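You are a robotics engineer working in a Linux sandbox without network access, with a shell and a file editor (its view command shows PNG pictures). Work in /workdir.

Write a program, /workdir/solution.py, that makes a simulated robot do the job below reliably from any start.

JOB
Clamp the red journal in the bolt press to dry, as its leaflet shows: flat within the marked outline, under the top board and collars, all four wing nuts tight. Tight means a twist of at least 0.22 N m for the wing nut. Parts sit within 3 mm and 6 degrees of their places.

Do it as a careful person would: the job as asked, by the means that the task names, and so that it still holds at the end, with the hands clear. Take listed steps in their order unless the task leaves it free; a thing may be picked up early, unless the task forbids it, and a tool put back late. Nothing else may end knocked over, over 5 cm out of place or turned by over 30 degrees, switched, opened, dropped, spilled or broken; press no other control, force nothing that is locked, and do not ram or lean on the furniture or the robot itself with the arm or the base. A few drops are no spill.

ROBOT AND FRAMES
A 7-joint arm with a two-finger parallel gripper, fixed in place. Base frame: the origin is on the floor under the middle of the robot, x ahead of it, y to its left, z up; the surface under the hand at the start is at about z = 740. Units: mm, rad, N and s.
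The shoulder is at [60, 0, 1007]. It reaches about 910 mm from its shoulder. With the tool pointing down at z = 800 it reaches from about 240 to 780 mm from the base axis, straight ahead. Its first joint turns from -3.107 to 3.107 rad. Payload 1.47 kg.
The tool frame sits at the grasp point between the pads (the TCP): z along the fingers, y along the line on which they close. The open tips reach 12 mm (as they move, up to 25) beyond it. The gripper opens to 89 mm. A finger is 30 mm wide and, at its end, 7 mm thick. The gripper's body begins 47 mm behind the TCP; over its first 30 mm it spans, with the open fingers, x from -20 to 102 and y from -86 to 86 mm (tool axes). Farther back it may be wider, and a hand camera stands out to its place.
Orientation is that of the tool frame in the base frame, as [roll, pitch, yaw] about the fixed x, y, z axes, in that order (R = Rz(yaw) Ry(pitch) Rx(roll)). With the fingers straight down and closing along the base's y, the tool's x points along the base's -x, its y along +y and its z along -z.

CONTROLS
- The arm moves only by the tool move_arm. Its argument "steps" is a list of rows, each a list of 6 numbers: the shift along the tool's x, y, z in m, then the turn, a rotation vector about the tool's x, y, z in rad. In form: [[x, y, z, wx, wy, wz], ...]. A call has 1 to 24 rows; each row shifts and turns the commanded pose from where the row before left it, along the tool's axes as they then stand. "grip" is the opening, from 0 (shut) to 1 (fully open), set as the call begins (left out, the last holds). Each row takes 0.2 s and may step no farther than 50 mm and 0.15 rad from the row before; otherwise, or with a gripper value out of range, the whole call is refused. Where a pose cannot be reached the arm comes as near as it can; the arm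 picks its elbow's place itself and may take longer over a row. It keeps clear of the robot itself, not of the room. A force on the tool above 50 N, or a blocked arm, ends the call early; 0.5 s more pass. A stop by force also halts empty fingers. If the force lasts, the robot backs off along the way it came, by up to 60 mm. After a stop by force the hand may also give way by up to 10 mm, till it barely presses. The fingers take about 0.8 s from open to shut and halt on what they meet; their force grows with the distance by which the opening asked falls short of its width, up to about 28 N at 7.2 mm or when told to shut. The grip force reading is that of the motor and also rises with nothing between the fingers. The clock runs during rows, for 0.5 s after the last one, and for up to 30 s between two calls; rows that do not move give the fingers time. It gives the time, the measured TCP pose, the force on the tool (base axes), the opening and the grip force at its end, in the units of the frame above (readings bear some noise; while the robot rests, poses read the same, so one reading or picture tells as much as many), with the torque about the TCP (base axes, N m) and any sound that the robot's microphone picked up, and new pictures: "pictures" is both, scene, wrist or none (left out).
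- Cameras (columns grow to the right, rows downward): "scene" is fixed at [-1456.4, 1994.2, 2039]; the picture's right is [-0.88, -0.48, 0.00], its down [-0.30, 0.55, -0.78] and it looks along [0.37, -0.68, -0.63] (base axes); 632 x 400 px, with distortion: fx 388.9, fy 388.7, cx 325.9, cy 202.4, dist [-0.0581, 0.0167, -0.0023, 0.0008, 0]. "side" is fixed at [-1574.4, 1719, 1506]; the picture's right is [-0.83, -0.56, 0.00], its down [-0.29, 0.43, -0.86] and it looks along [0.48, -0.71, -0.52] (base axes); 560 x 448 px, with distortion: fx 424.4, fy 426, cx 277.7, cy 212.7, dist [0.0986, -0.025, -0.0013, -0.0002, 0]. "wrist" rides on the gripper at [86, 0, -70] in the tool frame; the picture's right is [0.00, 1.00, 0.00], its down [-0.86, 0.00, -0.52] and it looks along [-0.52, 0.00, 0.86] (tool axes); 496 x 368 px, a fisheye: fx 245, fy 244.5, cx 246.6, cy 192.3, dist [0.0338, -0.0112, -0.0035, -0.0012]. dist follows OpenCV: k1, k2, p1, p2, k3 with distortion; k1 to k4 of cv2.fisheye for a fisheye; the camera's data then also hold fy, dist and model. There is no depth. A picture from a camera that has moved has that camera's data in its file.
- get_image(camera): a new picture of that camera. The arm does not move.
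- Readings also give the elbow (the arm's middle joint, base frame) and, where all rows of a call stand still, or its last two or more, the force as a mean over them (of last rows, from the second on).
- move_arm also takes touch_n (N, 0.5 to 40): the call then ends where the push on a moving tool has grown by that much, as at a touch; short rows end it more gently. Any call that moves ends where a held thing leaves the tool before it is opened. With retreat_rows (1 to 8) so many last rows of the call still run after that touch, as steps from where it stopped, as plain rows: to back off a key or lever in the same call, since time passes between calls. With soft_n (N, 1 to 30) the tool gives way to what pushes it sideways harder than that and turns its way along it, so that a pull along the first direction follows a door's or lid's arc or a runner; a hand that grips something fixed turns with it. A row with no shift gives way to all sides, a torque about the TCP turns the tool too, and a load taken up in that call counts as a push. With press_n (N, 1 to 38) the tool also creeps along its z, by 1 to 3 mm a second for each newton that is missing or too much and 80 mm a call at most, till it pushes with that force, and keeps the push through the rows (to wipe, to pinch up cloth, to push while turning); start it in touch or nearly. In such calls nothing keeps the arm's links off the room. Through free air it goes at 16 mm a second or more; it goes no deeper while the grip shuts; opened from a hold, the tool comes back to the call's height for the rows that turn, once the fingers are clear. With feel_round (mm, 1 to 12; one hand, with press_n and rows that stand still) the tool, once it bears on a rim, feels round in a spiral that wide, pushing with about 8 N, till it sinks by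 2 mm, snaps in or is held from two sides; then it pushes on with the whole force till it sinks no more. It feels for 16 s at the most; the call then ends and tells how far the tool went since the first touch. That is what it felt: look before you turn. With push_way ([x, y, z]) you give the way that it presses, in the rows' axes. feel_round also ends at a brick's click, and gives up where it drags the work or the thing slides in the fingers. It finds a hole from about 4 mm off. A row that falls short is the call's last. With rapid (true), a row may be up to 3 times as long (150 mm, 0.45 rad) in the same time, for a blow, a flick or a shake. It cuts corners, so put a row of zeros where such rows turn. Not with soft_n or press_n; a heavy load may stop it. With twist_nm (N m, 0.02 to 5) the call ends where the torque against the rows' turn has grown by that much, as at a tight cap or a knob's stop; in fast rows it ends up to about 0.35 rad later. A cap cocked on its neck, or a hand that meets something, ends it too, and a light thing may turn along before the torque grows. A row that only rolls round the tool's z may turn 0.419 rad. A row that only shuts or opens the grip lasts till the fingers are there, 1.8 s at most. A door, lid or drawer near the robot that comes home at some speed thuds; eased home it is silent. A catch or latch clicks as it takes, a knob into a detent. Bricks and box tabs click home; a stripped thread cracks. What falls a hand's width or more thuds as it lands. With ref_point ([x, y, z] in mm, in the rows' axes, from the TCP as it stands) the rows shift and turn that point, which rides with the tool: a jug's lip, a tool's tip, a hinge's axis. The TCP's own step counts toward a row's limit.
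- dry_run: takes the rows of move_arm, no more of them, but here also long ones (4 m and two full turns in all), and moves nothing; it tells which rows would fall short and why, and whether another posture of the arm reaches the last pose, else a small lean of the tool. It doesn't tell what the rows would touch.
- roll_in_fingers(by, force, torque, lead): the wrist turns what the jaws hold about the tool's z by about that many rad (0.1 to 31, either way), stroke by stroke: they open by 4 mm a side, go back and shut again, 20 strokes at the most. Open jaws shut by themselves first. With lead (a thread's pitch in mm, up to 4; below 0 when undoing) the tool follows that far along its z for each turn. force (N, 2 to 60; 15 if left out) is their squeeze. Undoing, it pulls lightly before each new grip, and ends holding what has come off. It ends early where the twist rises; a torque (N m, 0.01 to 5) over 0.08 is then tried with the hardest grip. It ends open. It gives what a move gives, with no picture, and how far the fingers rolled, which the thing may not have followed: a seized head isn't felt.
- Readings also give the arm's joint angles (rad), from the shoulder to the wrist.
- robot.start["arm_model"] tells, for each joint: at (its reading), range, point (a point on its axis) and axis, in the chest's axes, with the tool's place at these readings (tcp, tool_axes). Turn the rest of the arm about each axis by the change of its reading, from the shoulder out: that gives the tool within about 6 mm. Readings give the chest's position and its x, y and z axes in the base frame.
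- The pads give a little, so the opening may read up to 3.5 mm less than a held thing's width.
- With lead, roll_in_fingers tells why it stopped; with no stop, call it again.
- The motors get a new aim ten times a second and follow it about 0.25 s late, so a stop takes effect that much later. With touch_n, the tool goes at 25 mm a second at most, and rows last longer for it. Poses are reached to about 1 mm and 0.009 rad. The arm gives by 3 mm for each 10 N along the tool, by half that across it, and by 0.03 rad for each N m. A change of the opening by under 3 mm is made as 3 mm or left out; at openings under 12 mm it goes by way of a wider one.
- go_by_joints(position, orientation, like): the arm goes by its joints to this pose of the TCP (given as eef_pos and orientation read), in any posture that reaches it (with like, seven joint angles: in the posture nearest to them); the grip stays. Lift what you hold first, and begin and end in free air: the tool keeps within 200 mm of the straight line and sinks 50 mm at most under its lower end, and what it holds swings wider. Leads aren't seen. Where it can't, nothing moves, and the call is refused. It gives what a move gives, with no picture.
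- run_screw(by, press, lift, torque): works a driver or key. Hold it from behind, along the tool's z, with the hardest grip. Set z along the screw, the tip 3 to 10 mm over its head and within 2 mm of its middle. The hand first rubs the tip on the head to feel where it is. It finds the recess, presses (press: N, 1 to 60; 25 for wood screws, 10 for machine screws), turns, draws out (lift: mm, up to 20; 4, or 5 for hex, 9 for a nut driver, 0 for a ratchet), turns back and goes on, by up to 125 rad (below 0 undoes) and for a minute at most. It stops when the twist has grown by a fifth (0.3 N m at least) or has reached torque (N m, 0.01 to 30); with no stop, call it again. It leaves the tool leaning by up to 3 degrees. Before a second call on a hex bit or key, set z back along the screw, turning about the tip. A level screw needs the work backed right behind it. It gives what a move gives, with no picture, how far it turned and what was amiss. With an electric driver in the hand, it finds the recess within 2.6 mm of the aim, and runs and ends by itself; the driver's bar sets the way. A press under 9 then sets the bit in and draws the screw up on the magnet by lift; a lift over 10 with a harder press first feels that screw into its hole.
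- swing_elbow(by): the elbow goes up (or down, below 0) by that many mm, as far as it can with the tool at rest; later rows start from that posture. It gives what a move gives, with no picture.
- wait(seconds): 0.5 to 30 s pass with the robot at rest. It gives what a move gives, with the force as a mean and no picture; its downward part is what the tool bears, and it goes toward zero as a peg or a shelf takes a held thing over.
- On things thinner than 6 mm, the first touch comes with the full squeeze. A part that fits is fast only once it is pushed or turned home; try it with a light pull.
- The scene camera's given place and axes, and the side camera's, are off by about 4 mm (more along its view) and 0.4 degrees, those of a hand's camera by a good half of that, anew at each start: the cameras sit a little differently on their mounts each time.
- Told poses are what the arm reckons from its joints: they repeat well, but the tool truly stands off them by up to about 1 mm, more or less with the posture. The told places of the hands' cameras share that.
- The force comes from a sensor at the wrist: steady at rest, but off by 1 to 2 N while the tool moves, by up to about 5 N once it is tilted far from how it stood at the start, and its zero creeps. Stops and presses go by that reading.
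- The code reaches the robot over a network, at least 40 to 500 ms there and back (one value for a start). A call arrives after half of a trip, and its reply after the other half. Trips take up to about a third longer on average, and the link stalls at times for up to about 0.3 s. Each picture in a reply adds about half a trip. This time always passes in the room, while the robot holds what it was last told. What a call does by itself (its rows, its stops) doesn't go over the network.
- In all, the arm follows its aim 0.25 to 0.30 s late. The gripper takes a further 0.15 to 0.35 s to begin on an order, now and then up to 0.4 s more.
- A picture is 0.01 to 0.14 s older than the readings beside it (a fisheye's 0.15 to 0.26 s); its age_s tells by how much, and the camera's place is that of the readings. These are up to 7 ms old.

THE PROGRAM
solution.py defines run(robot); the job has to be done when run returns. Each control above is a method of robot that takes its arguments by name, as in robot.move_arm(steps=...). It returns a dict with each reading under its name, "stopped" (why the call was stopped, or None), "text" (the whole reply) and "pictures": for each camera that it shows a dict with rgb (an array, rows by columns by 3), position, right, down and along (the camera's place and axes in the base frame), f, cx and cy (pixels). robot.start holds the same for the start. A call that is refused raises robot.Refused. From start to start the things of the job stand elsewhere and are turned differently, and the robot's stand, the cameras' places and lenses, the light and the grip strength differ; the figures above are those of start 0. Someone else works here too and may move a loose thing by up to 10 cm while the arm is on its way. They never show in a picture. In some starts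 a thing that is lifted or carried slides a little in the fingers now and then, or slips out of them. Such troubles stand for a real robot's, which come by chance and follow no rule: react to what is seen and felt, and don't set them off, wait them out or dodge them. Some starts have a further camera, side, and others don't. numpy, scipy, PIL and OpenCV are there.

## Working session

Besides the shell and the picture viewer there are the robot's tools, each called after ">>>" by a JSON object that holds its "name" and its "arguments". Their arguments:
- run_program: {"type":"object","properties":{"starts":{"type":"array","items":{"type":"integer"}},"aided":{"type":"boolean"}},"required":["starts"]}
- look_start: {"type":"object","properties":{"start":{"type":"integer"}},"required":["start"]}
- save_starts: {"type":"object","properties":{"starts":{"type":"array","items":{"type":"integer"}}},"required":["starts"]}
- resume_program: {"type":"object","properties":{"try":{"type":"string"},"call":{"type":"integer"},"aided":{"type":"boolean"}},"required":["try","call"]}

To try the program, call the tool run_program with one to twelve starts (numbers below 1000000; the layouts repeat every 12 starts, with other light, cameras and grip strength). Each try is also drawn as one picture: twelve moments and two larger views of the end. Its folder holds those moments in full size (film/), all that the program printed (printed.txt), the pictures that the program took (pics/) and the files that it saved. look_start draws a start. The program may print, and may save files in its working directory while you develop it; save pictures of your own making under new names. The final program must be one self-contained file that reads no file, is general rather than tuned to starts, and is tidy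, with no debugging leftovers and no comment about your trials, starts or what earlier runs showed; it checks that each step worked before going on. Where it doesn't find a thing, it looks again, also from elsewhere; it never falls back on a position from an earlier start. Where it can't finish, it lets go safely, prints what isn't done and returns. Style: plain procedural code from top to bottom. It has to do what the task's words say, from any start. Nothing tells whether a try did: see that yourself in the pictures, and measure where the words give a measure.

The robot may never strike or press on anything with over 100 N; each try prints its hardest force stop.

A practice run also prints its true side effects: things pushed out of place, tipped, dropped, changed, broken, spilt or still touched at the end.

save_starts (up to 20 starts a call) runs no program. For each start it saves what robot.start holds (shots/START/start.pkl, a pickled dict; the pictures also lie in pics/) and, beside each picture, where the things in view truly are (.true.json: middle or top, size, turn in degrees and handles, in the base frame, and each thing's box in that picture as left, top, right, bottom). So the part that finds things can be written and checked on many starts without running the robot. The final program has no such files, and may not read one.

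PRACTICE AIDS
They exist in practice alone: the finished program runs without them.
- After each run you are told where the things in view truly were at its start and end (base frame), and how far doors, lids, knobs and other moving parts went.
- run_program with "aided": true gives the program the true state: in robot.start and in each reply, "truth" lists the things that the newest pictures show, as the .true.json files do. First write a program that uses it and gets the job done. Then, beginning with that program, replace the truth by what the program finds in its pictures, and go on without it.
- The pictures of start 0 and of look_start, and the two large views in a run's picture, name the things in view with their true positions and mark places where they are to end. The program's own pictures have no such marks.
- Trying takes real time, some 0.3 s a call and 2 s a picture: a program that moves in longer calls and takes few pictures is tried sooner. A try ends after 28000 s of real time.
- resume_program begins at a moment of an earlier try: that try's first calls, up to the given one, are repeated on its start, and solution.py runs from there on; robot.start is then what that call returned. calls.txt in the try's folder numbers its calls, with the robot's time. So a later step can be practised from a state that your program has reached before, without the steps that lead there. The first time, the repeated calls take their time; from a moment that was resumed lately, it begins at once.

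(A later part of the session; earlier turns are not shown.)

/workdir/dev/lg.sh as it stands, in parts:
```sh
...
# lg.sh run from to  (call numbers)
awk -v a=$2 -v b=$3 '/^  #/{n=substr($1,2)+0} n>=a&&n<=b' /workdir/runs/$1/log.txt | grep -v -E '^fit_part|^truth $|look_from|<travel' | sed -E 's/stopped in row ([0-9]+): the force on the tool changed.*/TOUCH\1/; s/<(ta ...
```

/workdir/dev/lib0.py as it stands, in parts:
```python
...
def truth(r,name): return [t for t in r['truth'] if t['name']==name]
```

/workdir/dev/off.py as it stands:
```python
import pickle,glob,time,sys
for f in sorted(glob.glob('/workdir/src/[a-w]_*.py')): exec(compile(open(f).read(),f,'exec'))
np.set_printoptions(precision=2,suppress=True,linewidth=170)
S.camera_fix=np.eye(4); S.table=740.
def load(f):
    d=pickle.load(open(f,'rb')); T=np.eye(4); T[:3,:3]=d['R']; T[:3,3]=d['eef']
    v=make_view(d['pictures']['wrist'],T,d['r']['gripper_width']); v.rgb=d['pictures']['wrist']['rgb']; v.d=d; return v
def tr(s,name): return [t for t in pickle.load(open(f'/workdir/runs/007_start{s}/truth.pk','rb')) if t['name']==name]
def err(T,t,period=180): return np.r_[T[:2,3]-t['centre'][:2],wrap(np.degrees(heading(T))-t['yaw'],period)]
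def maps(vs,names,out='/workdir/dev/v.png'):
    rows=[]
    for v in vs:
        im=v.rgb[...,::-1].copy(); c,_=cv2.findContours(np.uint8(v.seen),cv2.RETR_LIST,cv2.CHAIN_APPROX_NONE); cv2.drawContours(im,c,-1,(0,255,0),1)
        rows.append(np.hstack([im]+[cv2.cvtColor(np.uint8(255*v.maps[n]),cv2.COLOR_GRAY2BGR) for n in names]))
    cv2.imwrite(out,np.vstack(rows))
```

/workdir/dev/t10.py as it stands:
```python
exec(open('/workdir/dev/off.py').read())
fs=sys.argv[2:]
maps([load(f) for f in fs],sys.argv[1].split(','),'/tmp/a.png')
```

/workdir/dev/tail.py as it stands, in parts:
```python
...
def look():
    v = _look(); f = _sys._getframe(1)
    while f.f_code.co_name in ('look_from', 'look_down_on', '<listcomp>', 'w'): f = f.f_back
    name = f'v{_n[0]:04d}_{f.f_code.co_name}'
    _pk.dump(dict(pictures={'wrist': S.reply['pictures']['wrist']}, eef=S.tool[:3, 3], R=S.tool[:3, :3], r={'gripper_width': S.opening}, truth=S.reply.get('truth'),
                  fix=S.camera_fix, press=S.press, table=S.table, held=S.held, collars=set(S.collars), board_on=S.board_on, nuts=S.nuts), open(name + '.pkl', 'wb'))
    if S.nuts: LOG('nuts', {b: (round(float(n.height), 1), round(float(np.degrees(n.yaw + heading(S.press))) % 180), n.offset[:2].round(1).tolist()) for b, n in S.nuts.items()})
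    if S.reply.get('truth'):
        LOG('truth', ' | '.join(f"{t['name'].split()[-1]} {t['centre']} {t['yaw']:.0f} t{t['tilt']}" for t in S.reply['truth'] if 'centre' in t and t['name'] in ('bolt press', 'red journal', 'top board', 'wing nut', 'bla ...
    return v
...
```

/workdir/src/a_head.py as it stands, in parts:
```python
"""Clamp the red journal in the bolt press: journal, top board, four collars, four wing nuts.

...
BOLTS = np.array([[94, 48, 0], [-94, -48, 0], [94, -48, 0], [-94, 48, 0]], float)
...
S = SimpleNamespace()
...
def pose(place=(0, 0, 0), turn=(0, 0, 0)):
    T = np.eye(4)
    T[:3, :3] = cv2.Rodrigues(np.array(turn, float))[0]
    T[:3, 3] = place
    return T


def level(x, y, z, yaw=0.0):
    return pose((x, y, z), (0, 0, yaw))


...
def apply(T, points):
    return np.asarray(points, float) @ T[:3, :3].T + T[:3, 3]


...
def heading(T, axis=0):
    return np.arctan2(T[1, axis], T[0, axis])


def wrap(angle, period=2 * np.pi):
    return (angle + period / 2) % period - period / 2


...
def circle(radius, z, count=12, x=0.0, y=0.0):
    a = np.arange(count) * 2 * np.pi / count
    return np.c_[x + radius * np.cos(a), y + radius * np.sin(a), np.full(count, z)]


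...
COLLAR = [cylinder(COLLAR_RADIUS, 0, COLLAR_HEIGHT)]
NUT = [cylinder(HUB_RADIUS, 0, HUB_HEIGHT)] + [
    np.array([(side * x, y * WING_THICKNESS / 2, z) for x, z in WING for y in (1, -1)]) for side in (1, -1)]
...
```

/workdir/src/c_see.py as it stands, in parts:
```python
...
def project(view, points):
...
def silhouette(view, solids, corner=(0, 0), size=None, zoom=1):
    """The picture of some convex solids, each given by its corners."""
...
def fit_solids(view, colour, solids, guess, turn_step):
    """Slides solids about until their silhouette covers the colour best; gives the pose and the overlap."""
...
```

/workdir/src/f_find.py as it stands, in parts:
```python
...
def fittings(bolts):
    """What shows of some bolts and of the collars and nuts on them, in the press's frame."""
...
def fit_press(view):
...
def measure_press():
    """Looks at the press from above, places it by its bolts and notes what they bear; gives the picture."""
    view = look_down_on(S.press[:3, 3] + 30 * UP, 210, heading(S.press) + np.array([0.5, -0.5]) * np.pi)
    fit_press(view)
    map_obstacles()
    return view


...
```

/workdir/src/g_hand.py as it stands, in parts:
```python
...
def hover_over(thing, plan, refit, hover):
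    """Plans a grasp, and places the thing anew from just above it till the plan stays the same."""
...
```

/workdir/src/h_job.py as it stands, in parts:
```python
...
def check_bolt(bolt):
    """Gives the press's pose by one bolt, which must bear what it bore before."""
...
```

View /tmp/a.png

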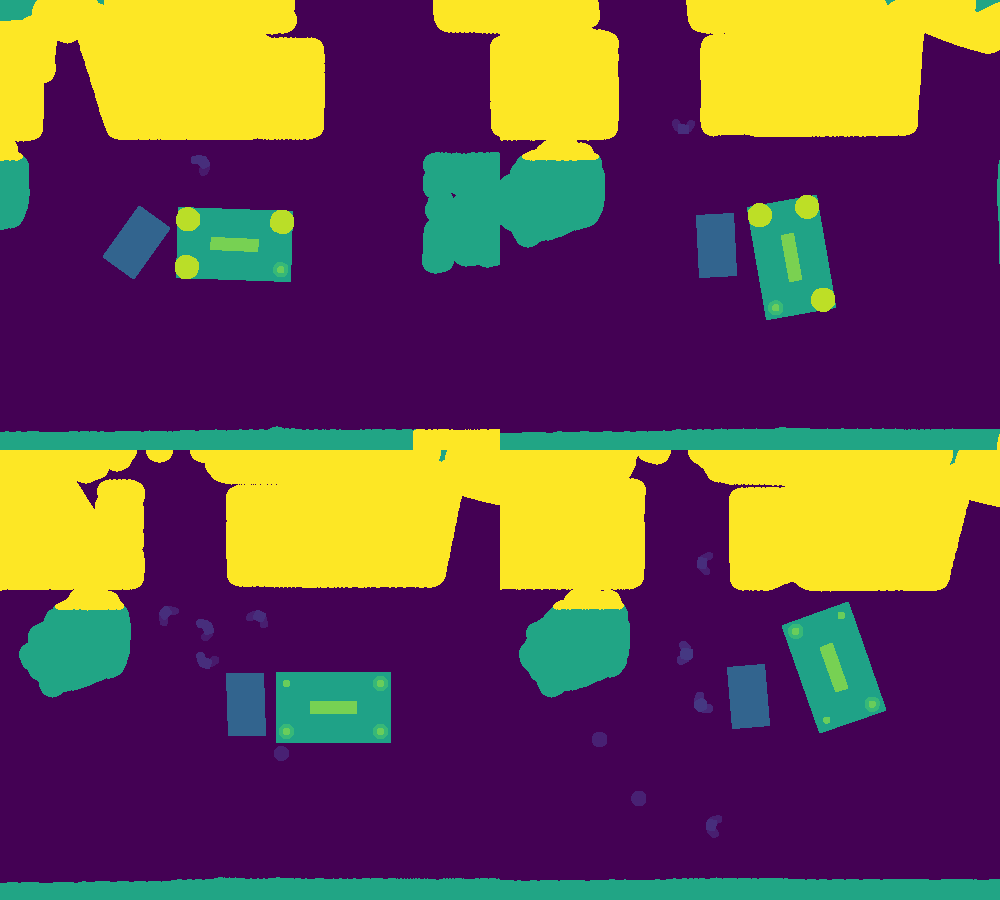

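```bash
cd /workdir && python3 - <<'EOF'
import cv2, json, glob, pickle, numpy as np
ims=[]
for s in (6,9):
    st=pickle.load(open(f'shots/{s}/start.pkl','rb'))
    p=st['pictures']['scene']; im=p['rgb'][...,::-1]
    def pr(P):
        d=np.array(P)-p['position']; return np.array([d@p['right'],d@p['down']])/(d@p['along'])*p['f']+[p['cx'],p['cy']]
    c=pr([750,0,800]).astype(int); ims.append(cv2.resize(im[max(0,c[1]-70):c[1]+60,max(0,c[0]-100):c[0]+100],(800,520),interpolation=cv2.INTER_CUBIC))
cv2.imwrite('/tmp/a.png',np.hstack(ims))
for s in range(12):
    t=pickle.load(open(f'runs/007_start{s}/truth.pk','rb'))
    print(s,[(x['name'][:5],x.get('centre'),x.get('size'),round(x['yaw']),x.get('tilt')) for x in t if 'leaflet' in x['name'] and x['name'].startswith('press')])
EOF
awk '/^  #/{n=substr($1,2)+0} n>=46&&n<=66' runs/016_start2/log.txt | grep -v truth | cut -c1-260 | sed -E 's/out of reach, approached as far as the arm can/OOR/'
```

```text
0 [('press', [882.0, -106.0, 873.0], [420.0, 193.0, 265.0], -90, 0)]
1 [('press', [931.0, -10.0, 873.0], [420.0, 193.0, 265.0], -90, 0)]
2 [('press', [927.0, -194.0, 873.0], [420.0, 193.0, 265.0], -88, 0)]
3 [('press', [863.0, -126.0, 873.0], [420.0, 193.0, 265.0], -91, 0)]
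4 [('press', [860.0, -230.0, 873.0], [420.0, 193.0, 265.0], -86, 0)]
5 [('press', [891.0, -142.0, 873.0], [420.0, 193.0, 265.0], -80, 0)]
6 [('press', [879.0, 62.0, 873.0], [420.0, 193.0, 265.0], -90, 0)]
7 [('press', [876.0, -177.0, 873.0], [420.0, 193.0, 265.0], -90, 0)]
8 [('press', [848.0, 28.0, 873.0], [420.0, 193.0, 265.0], -91, 0)]
9 [('press', [882.0, -120.0, 873.0], [420.0, 193.0, 265.0], -90, 0)]
10 [('press', [932.0, -170.0, 873.0], [420.0, 193.0, 265.0], -90, 0)]
11 [('press', [882.0, -170.0, 873.0], [420.0, 193.0, 265.0], -90, 0)]
  #46 90.4 swing_to<travel<lay_journal n0  [538.0, -230.1, 986.8] y16.5 F[0.0, -0.1, -2.0] Tz0.0 w23.9/28 q[-0.71  0.98  0.04  0.66  0.56  2.23 -0.79] 
  #47 91.7 move_to<travel<lay_journal n2  [538.2, -229.6, 922.6] y16.4 F[0.3, -0.6, -1.6] Tz0.04 w23.9/28  
  #48 92.7 look<look<lay_journal n1  [538.0, -229.2, 921.2] y16.4 F[0.2, -0.3, -2.1] Tz0.04 w23.9/28  
  #49 96.3 feel_to<lay_journal n13 (touch_n=4) [538.8, -230.4, 871.2] y16.4 F[0.0, -0.2, -1.9] Tz0.02 w23.9/27  
  #50 100.4 feel_to<lay_journal n22 (touch_n=3) [538.9, -230.1, 852.3] y16.4 F[0.2, 0.1, -1.5] Tz0.03 w23.9/28  stopped in row 16: the force on the tool changed by as much as was asked; t
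  #51 101.7 feel_to<lay_journal n9 (touch_n=3) [538.4, -230.1, 852.3] y16.4 F[0.1, 0.0, -1.7] Tz0.02 w23.9/28  stopped in row 2: the force on the tool changed by as much as was asked; th
  #52 103.4 open_to<lay_journal n1 (grip=0.56) [538.4, -230.2, 852.2] y16.4 F[0.3, -0.3, -0.5] Tz0.02 w49.8/0  
  #53 107.0 feel_to<lay_journal n14 (touch_n=8) [542.4, -244.6, 815.3] y16.4 F[0.4, -0.4, -0.8] Tz0.01 w49.8/0  
  #54 109.5 move_to<lay_journal n11  [547.2, -263.5, 815.8] y16.5 F[0.1, -0.2, 0.4] Tz0.02 w49.8/0   OOR: row 8 (row 8: the arm is stretched; short by 4.0 mm and 0.0 rad)
  #55 111.4 move_to<lay_journal n2  [546.1, -262.0, 876.3] y16.5 F[0.1, -0.2, 0.2] Tz0.02 w49.8/0  
  #56 113.2 open_to<square_journal n1 (grip=0.00) [546.1, -261.8, 876.0] y16.5 F[0.1, -0.1, 0.2] Tz0.02 w0.0/22  
work SETBACK no way there
  #57 114.5 move_to<free_hand n2  [546.1, -261.8, 876.0] y16.5 F[0.1, -0.2, 0.2] Tz0.03 w0.0/22   OOR: row 1 (row 1: the arm is stretched; short by 23.0 mm and 0.0 rad)
free_hand () -> None cpu0.0
  #58 115.5 open_to<survey<take_stock n1 (grip=0.00) [546.1, -261.8, 876.0] y16.5 F[0.0, -0.2, 0.2] Tz0.01 w0.0/22  
work SETBACK no way there
  #59 116.9 move_to<free_hand n2  [544.3, -260.8, 898.3] y16.5 F[0.0, -0.3, 0.1] Tz0.0 w0.0/22   OOR: row 2 (row 2: the arm is stretched; short by 23.0 mm and 0.0 rad)
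free_hand () -> None cpu0.0
  #60 118.0 open_to<survey<take_stock n1 (grip=0.00) [544.2, -260.9, 898.1] y16.5 F[0.1, -0.1, 0.2] Tz0.03 w0.0/22  
work SETBACK no way there
  #61 119.1 move_to<free_hand n2  [543.3, -260.0, 908.8] y16.4 F[0.0, -0.3, 0.1] Tz0.01 w0.0/22   OOR: row 1 (row 1: the arm is stretched; short by 12.0 mm and 0.0 rad)
free_hand () -> None cpu0.0
  #62 120.2 open_to<survey<take_stock n1 (grip=0.00) [543.3, -259.9, 908.9] y16.4 F[-0.1, -0.2, 0.1] Tz0.01 w0.0/22  
  #63 121.9 move_to<travel<look_from n2  [498.7, -236.5, 931.2] y16.5 F[0.0, -0.4, 0.2] Tz0.0 w0.0/22  
  #64 125.0 swing_to<travel<look_from n0  [358.5, 1.1, 1035.5] y0.1 F[-0.3, -0.2, -0.1] Tz0.01 w0.0/22 q[ 0.01 -0.9   0.    2.64 -0.    1.1   0.  ] 
  #65 126.0 look<look<look_from n1  [358.6, 1.0, 1035.6] y0.1 F[-0.3, -0.1, -0.1] Tz0.0 w0.0/22  
  #66 129.1 swing_to<travel<look_from n0  [361.4, 261.7, 1036.1] y17.2 F[-0.2, -0.2, -0.1] Tz0.01 w0.0/22 q[ 0.79 -0.48 -0.    2.38 -0.17  0.98  0.56] 
```

View /tmp/a.png

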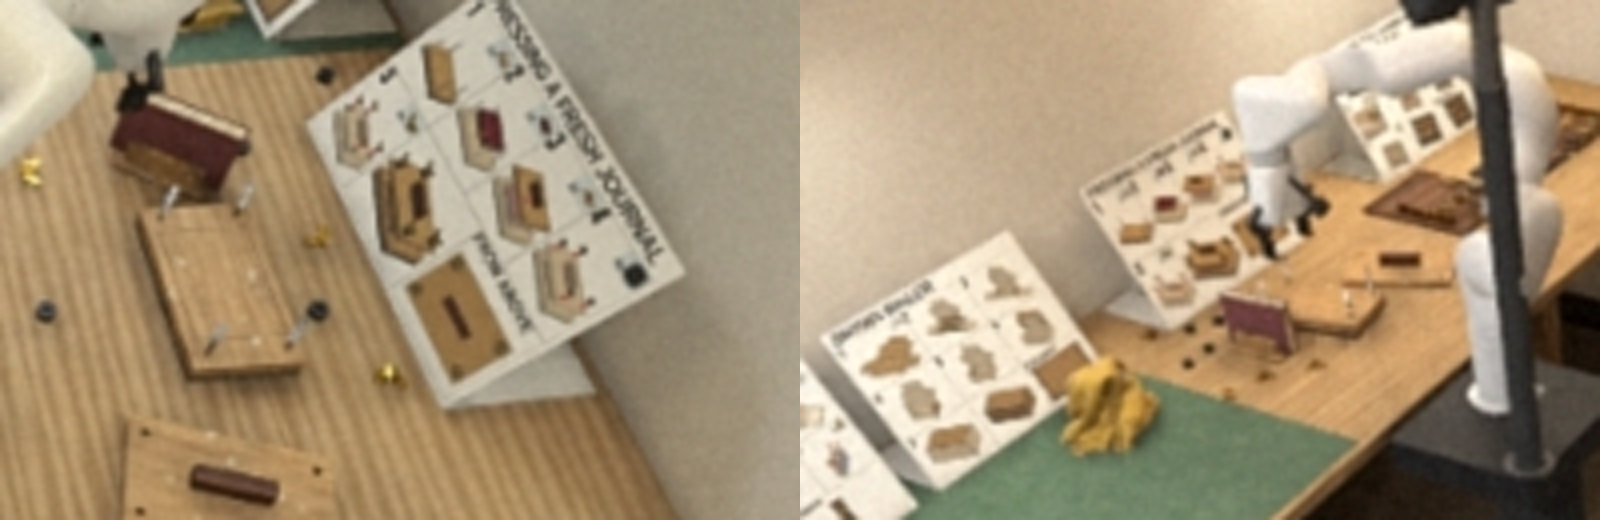

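```bash
cd /workdir && for s in 5 8 10 7; do echo == $s; grep -B16 "work SETBACK the fingers didn't close on the collar" runs/016_start$s/log.txt | grep -E 'fit_part|plan_part|truth|shut|TOUCH|changed' | cut -c1-170 | sed -E 's/stopped in row.*/TOUCH/; s/<pick_up<take_part//; s/cpu[0-9.]+//'| tail -9 | grep -v feel_to; done; echo == 6; grep -B40 "work SETBACK the collar doesn't stay" runs/016_start6/log.txt | grep -E 'fit_part|plan_part|truth' | cut -c1-150 | tail -9;  grep -B5 "work SETBACK the bolt isn't as" runs/016_start6/log.txt | cut -c1-200; ls runs/016_start2 | grep -E 'v09.*measure' ; ls runs/016_start5 | grep measure_press | tail -8
```

```text
== 5
truth collar [723.0, -146.0, 746.0] -101 t0
fit_part (collar) -> (<722.6 -146.2 741.2 y90.0 z1.00>, 0.87) 
plan_part  -> <722.6 -146.2 768.9 y100.1 z-1.00> o40 mount 
  #128 244.4 shut n1 (grip=0.00) [722.6, -146.3, 770.0] y100.2 F[0.4, -0.2, 0.3] Tz-0.01 w21.8/28  
plan_part  -> <559.7 260.5 768.9 y27.5 z-1.00> o40 mount 
truth collar [558.0, 259.0, 746.0] -86 t0
fit_part (collar) -> (<557.5 258.3 741.2 y90.0 z1.00>, 0.81) 
plan_part  -> <557.5 258.3 768.9 y27.4 z-1.00> o40 mount 
  #202 378.4 shut n1 (grip=0.00) [557.6, 258.2, 768.4] y27.0 F[0.2, -0.1, -0.1] Tz-0.01 w21.8/29  
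== 8
plan_part  -> <668.8 328.0 767.5 y-39.2 z-1.00> o40 mount 
truth collar [715.0, 321.0, 746.0] 37 t0 | collar [666.0, 327.0, 746.0] -82 t0
fit_part (collar) -> (<667.4 326.2 739.8 y112.5 z1.00>, 0.88) 
plan_part  -> <667.4 326.2 767.5 y-39.3 z-1.00> o40 mount 
  #182 332.5 shut n1 (grip=0.00) [667.6, 325.2, 767.1] y-39.1 F[-0.1, 0.2, -0.2] Tz0.0 w0.0/23  
== 10
plan_part  -> <560.3 219.7 767.2 y23.7 z-1.00> o40 mount 
truth collar [600.0, 119.0, 746.0] 25 t0 | collar [560.0, 219.0, 746.0] -119 t0 | nut [461.0, 177.0, 748.0] -62 t90
fit_part (collar) -> (<559.7 218.6 739.5 y90.0 z1.00>, 0.83) 
plan_part  -> <559.7 218.6 767.2 y23.6 z-1.00> o40 mount 
  #142 285.8 shut n1 (grip=0.00) [559.8, 219.0, 766.7] y23.8 F[0.1, 0.2, -0.5] Tz0.01 w0.0/22  
== 7
fit_part (nut, [549.45  17.14 739.14]) -> (<551.4 10.0 752.9 y-174.0 z-0.52>, 0.31) 
plan_part  -> <440.8 181.1 766.8 y137.9 z-1.00> o40 mount 
truth collar [439.0, 180.0, 746.0] -170 t0
fit_part (collar) -> (<438.6 182.5 739.1 y90.0 z1.00>, 0.83) 
plan_part  -> <438.6 182.5 766.8 y138.2 z-1.00> o40 mount 
  #311 669.1 shut n1 (grip=0.00) [438.6, 182.4, 767.0] y138.3 F[-0.9, -0.1, 0.3] Tz0.01 w0.0/23  
== 6
plan_part  -> <691.1 -4.3 770.0 y-0.4 z-0.96> o40 fetch cpu0.5
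truth collar [688.0, -7.0, 746.0] 44 t0 | nut [729.0, 94.0, 748.0] -148 t90
fit_part (collar) -> (<690.4 -5.5 739.1 y112.5 z1.00>, 0.88) cpu0.0
plan_part  -> <690.4 -5.5 766.8 y157.0 z-1.00> o40 mount cpu0.1
truth collar [688.0, -7.0, 746.0] 44 t0 | nut [729.0, 94.0, 748.0] -148 t90 | nut [736.0, -105.0, 748.0] -22 t90
fit_part (collar) -> (<688.3 -4.0 739.1 y112.5 z1.00>, 0.92) cpu0.0
plan_part  -> <691.4 -4.0 770.0 y-0.4 z-0.96> o40 fetch cpu0.6
truth collar [688.0, -7.0, 746.0] 44 t0 | nut [729.0, 94.0, 748.0] -148 t90
fit_part (collar) -> (<690.6 -5.5 739.1 y112.5 z1.00>, 0.89) cpu0.0
nuts {0: (53.8, 111, [-3.4, 1.5]), 1: (53.7, 108, [-3.1, 1.5]), 3: (59.0, 100, [0.0, 0.0]), 2: (53.7, 103, [-2.9, 1.6])}
truth press [570.0, 29.0, 790.0] -92 t0 | journal [570.0, 29.0, 786.0] 88 t180 | board [571.0, 29.0, 820.0] 88 t0 | collar [520.0, -63.0, 820.0] -128 t0 | collar [615.0, -67.0, 820.0] 13 t0 | nut [615
bolts <571.3 32.0 773.1 y88.2 z1.00> -> (<571.5 33.6 773.1 y88.2 z1.00>, 0.66)
check_bolt SETBACK the bolt isn't as it was
start_nut SETBACK the bolt isn't as it was
work SETBACK the bolt isn't as it was
v0900_measure_press.pkl
v0919_measure_press.pkl
v0938_measure_press.pkl
v0957_measure_press.pkl
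v0974_measure_press.pkl
v0993_measure_press.pkl
v0622_measure_press.pkl
v0639_measure_press.pkl
v0657_measure_press.pkl
v0675_measure_press.pkl
v0694_measure_press.pkl
v0712_measure_press.pkl
v0730_measure_press.pkl
v0747_measure_press.pkl
```

```bash
cd /workdir && cat > dev/t22.py <<'EOF'
exec(open('/workdir/dev/off.py').read())
# errors of check_bolt fits against truth; crops of the worst
rows=[];ims=[]
for f in sorted(glob.glob('/workdir/runs/016_*/v*check_bolt.pkl')):
    v=load(f); d=v.d; S.camera_fix,S.press,S.collars,S.board_on,S.nuts=d['fix'],d['press'],d['collars'],d['board_on'],d['nuts']
    tp=[t for t in d['truth'] if t['name']=='bolt press']
    if not tp: continue
    yaw=np.radians(tp[0]['yaw']); yaw+=np.pi*(abs(wrap(yaw-heading(S.press)))>1.5); P=level(*tp[0]['centre'][:2],774,yaw)
    b=int(np.argmin([np.hypot(*(apply(S.press,B)[:2]-d['eef'][:2])) for B in BOLTS]))
    press,ov=fit_solids(v,'metal' if b in S.nuts else 'grey',fittings([b]),S.press,0)
    e=apply(press,BOLTS[b])-apply(P,BOLTS[b]); e=d['R'].T@(e*(1,1,0))
    kind='nut' if b in S.nuts else 'collar' if b in S.collars else 'bare'
    rows.append((kind,f.split('/')[-2][4:],e[:2],ov))
    c=project(v,apply(P,BOLTS[b]+[0,0,55])).astype(int)
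    crop=lambda im:cv2.resize(im[c[1]-40:c[1]+40,c[0]-40:c[0]+40],(160,160))
    ims.append((np.hypot(*e[:2]),kind,np.vstack([crop(v.rgb[...,::-1])]+[crop(cv2.cvtColor(np.uint8(255*v.maps[m]),cv2.COLOR_GRAY2BGR)) for m in ('grey','gold')])))
for k in ('bare','collar','nut'):
    for s in sorted({r[1] for r in rows}):
        e=np.array([r[2] for r in rows if r[0]==k and r[1]==s])
        if len(e): print(k,s,len(e),e.mean(0).round(1),e.std(0).round(1),end=' | ')
    print()
top=[i[2] for i in sorted([i for i in ims if i[1]=='collar'],key=lambda i:-i[0])[:5]]+[i[2] for i in sorted([i for i in ims if i[1]=='bare'],key=lambda i:-i[0])[:3]]+[i[2] for i in sorted([i for i in ims if i[1]=='nut'],key=lambda i:-i[0])[:3]]
cv2.imwrite('/tmp/b.png',np.hstack(top))
EOF
python3 dev/t22.py; python3 dev/t10.py gold,brass runs/016_start2/v0900_measure_press.pkl runs/016_start5/v0622_measure_press.pkl; python3 -c "
import cv2,numpy as np
a=cv2.imread('/tmp/a.png');b=cv2.imread('/tmp/b.png');w=max(a.shape[1],b.shape[1])
a=np.vstack([a[:240],a[368:608]])
cv2.imwrite('/tmp/a.png',np.vstack([np.pad(x,((0,0),(0,w-x.shape[1]),(0,0))) for x in (a,b)]))"
```

```text
bare start0 4 [0.2 0.1] [0.4 0.8] | bare start1 4 [2.3 0.8] [0.9 0.2] | bare start10 4 [-0.6  1.3] [0.3 0.4] | bare start11 3 [1.3 1.5] [0.6 0.1] | bare start2 3 [ 0.  -0.9] [0.1 0.9] | bare start3 4 [-0.3  0.6] [1.2 0.7] | bare start4 4 [-1.7 -0.2] [0.7 0.1] | bare start5 4 [0.6 0.2] [0.9 0.5] | bare start6 4 [ 2.8 -1. ] [0.5 0.3] | bare start7 2 [-1.8 -1.1] [0.5 0.1] | bare start8 5 [ 2.  -0.4] [1.2 0.8] | bare start9 4 [1.  0.1] [0.7 0.7] | 
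collar start0 1 [ 1.  -1.1] [0. 0.] | collar start10 1 [ 0.3 -1.5] [0. 0.] | collar start2 4 [ 2.4 -1.7] [0.6 0.7] | collar start3 1 [-0.6 -0.6] [0. 0.] | collar start4 1 [0.1 1.2] [0. 0.] | collar start5 3 [0.1 0.3] [0.9 0.1] | collar start6 2 [3.5 1.3] [0.3 0.6] | collar start8 1 [-0.1  2.9] [0. 0.] | collar start9 3 [1.4 1.6] [0.4 0.3] | 
nut start2 17 [ 1.2 -0.7] [0.8 0.6] | nut start6 1 [4.1 2.6] [0. 0.] | 
```

View /tmp/a.png

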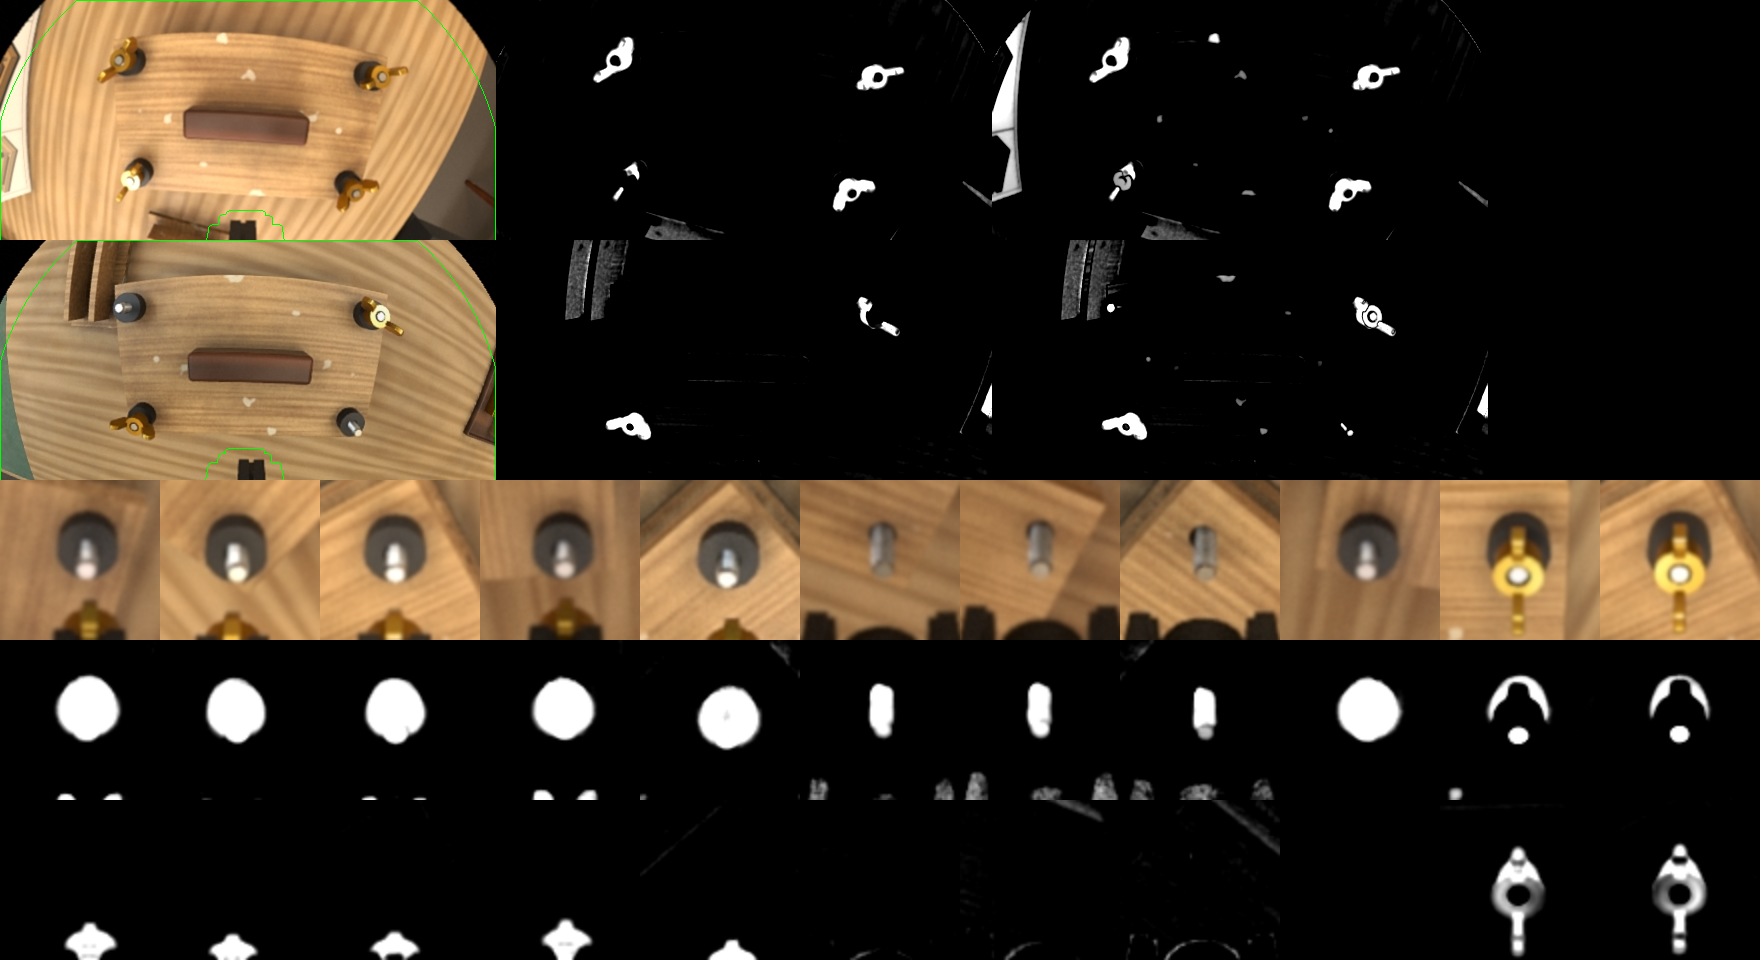

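```bash
cd /workdir && cat > dev/t23.py <<'EOF'
exec(open('/workdir/dev/off.py').read())
from collections import defaultdict
E=defaultdict(list); P1=[];P0=[]
def add(v): 
    v.maps['nb']=1-v.maps['bench']; v.maps['gd']=np.maximum(v.maps['grey'],v.maps['dark'])
for f in sorted(glob.glob('/workdir/runs/016_*/v*measure_press.pkl')):
    v=load(f); d=v.d; S.camera_fix,S.press,S.collars,S.board_on,S.nuts=d['fix'],d['press'],d['collars'],d['board_on'],d['nuts']
    tp=[t for t in d['truth'] if t['name']=='bolt press']
    if not tp or not S.board_on: continue
    yaw=np.radians(tp[0]['yaw']); yaw+=np.pi*(abs(wrap(yaw-heading(S.press)))>1.5); P=level(*tp[0]['centre'][:2],774,yaw)
    fit_press(v); E['press',f.split('/')[-2][9:]].append(np.r_[(S.press-P)[:2,3],np.degrees(wrap(heading(S.press)-yaw))])
    for b in range(4):
        foot=S.press@pose(BOLTS[b]); has=any(t['name']=='wing nut' and np.hypot(*(np.array(t['centre'][:2])-foot[:2,3]))<8 for t in d['truth'])
        best=[]
        for h in (53,59):
            sil=[silhouette(v,[apply(foot@level(0,0,h,y),s) for s in NUT]) for y in np.arange(0,np.pi,0.1)]
            m=max(sil,key=lambda m:cv2.mean(v.maps['brass'],m)[0]); best+=[cv2.mean(v.maps['brass'],m)[0],cv2.mean(v.maps['gold'],m)[0]]
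        (P1 if has else P0).append(best)
print('with nut min',np.min(P1,0),np.percentile(P1,10,axis=0),' without max',np.max(P0,0),np.percentile(P0,98,axis=0))
for f in sorted(glob.glob('/workdir/runs/016_*/v*hover_over.pkl')):
    v=load(f); d=v.d; S.camera_fix=d['fix']; add(v); s=f.split('/')[-2][9:]
    for t in d['truth']:
        if t['name'] in('black collar','wing nut') and t['tilt']<3 and np.hypot(*(np.array(t['centre'][:2])-d['eef'][:2]))<10:
            fl=d['table']+(74 if t['centre'][2]>800 else 0); G=level(*t['centre'][:2],fl,np.radians(t['yaw']))
            er=lambda T:(d['R'].T@((T-G)[:3,3]*(1,1,0)))[:2]
            if t['name']=='wing nut': E['nut',s].append(er(fit_solids(v,'brass',NUT,G,0.15)[0]))
            else:
                E['c top',s].append(er(fit_solids(v,'grey',[circle(12,12,24)],G,0)[0]))
                for m in('nb','gd'): E['c '+m,s].append(er(fit_solids(v,m,COLLAR,G,0)[0]))
for k in ('press','nut','c top','c nb','c gd'):
    print(k,' '.join(f"{s}:{np.mean(e,0).round(1)}" for (kk,s),e in E.items() if kk==k).replace('  ',' ')); a=np.vstack([e for (kk,s),e in E.items() if kk==k]); print('   all',a.mean(0),a.std(0))
EOF
python3 dev/t23.py
```

```text
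with nut min [0.5  0.28 0.4  0.19] [0.65 0.37 0.53 0.3 ]  without max [0.4  0.17 0.52 0.22] [0.39 0.06 0.51 0.08]
press 0:[-1.5 0.3 -0.1] 1:[1.6 1.2 0.2] 10:[-1.5 0.1 -0.1] 11:[ 0.8 -0.8 0.3] 2:[-1.  0.8 0.8] 3:[-0.2 -1.4 0.6] 4:[-0.5 -1.2 0.9] 5:[ 0.3 -0.5 -0. ] 6:[1.3 1.6 0.4] 7:[0.5 2. 0.2] 8:[ 2.  0.2 -0.5] 9:[0.9 0.4 0.3]
   all [0.43 0.5  0.28] [0.94 1.05 0.32]
nut 0:[-1.5 0.1] 10:[-1. -0.3] 2:[0. 0.2] 3:[-0.2 1.9] 4:[-0.7 0.8] 5:[-0.3 0.8] 6:[-1.3 0.5] 8:[-1.1 1. ] 9:[ 0.5 -0.2]
   all [-0.49  0.47] [0.87 0.75]
c top 0:[ 0.2 -0.2] 1:[1.9 1.4] 10:[-0.3 0.8] 11:[0.7 2. ] 2:[ 0.5 -0.8] 3:[ 0.5 -0.4] 4:[-0. -0.9] 5:[0.2 0.1] 6:[ 2.2 -0.4] 7:[1.2 0.3] 8:[ 1.6 -0. ] 9:[ 1. -0.4]
   all [0.91 0.1 ] [1.   1.17]
c nb 0:[-0.9 -0.2] 1:[0.8 1.6] 10:[-1.7 1.1] 11:[-0.4 2.2] 2:[-1. -0.5] 3:[-0.4 -0.4] 4:[-1.2 -1. ] 5:[-1.2 0.2] 6:[ 1.4 -0.3] 7:[-0.3 0.4] 8:[0.8 0. ] 9:[ 0.2 -0.3]
   all [-0.23  0.19] [1.44 1.22]
c gd 0:[-0.3 -0.2] 1:[0.9 1.6] 10:[-1.2 1. ] 11:[-0.3 2.2] 2:[-0.3 -0.6] 3:[-0.3 -0.4] 4:[-1.1 -1. ] 5:[-0.5 0.1] 6:[ 1.4 -0.3] 7:[0.5 0.3] 8:[0.9 0.1] 9:[ 0.4 -0.3]
   all [0.14 0.15] [1.06 1.2 ]
```

```bash
cd /workdir && grep -B14 -m1 'work SETBACK no way there' runs/016_start0/log.txt | grep -v -E 'truth|feel_to|settle' | cut -c1-220; cat runs/016_*/log.txt | grep -A1 REFUSED | grep -E '^  #' | sed -E 's/^  #[0-9]+ [0-9.]+ //; s/ n0 .* y([-0-9.]+) F.*q\[/ \1 q[/' | awk '{print $1}' | sort | uniq -c; cat runs/016_*/log.txt | grep -c swing_to; cat runs/016_*/log.txt | grep -B1 REFUSED | grep -E '^  #' | sed -E 's/^  #[0-9]+ [0-9.]+ //' | cut -c1-90 | head -12
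```

```text
  #412 722.5 shut<pick_up<take_part n1 (grip=0.00) [519.2, 168.8, 764.5] y-157.7 F[0.0, 0.6, 0.3] Tz0.01 w40.7/28  
  #413 724.0 move_to<pick_up<take_part n4  [519.2, 169.1, 809.4] y-157.7 F[0.0, 0.6, 0.0] Tz0.01 w40.7/28  
  #414 726.5 move_to<travel<set_down n4  [494.6, 159.4, 935.0] y-157.7 F[0.3, 0.6, -0.3] Tz0.01 w40.7/28  
REFUSED go_by_joints it found no way there; nothing moved
REFUSED go_by_joints it found no way there; nothing moved
REFUSED go_by_joints it found no way there; nothing moved
  #418 731.0 swing_to<travel<set_down n0  [480.3, -0.2, 1069.9] y-0.2 F[0.4, 0.6, -0.1] Tz0.01 w40.7/28 q[-0.77  0.7   1.45  1.35  2.44 -1.67 -2.57] 
REFUSED go_by_joints it found no way there; nothing moved
REFUSED go_by_joints it found no way there; nothing moved
start_nut SETBACK no way there
work SETBACK no way there
      2 swing_to<travel<lay_journal
      1 swing_to<travel<look_from
     16 swing_to<travel<set_down
998
move_to<travel<set_down n4  [732.9, 68.4, 939.5] y-62.2 F[0.0, 0.4, -0.4] Tz-0.01 w22.3/28
move_to<travel<set_down n4  [494.6, 159.4, 935.0] y-157.7 F[0.3, 0.6, -0.3] Tz0.01 w40.7/2
swing_to<travel<set_down n0  [480.3, -0.2, 1069.9] y-0.2 F[0.4, 0.6, -0.1] Tz0.01 w40.7/28
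move_to<travel<lay_journal n4  [622.6, 153.5, 1021.3] y3.3 F[0.6, 0.1, -1.9] Tz0.01 w24.1/
move_to<travel<set_down n4  [774.9, -111.6, 939.7] y-54.4 F[0.0, 0.1, -0.6] Tz-0.01 w22.4/
move_to<travel<set_down n4  [348.9, 53.6, 933.6] y114.5 F[-0.3, 0.0, 0.2] Tz0.02 w40.7/28 
move_to<travel<set_down n7  [674.1, 52.0, 941.5] y-12.1 F[0.0, 0.0, 0.1] Tz0.02 w12.2/28  
move_to<travel<set_down n4  [651.4, 147.2, 941.1] y31.9 F[0.1, -0.5, -0.2] Tz0.0 w39.9/28 
open_to<survey<take_stock n1 (grip=0.00) [606.2, -128.8, 955.0] y70.4 F[0.2, -0.6, 0.0] Tz
move_to<travel<set_down n4  [720.6, -4.6, 942.0] y56.9 F[-0.4, 0.1, 0.3] Tz-0.07 w22.2/27 
move_to<travel<set_down n4  [505.0, 145.2, 935.4] y-141.9 F[-0.2, 0.0, -0.4] Tz-0.02 w41.0
move_to<travel<set_down n4  [668.0, 177.8, 934.5] y-64.6 F[-0.6, 0.2, -1.2] Tz0.0 w41.0/28
```

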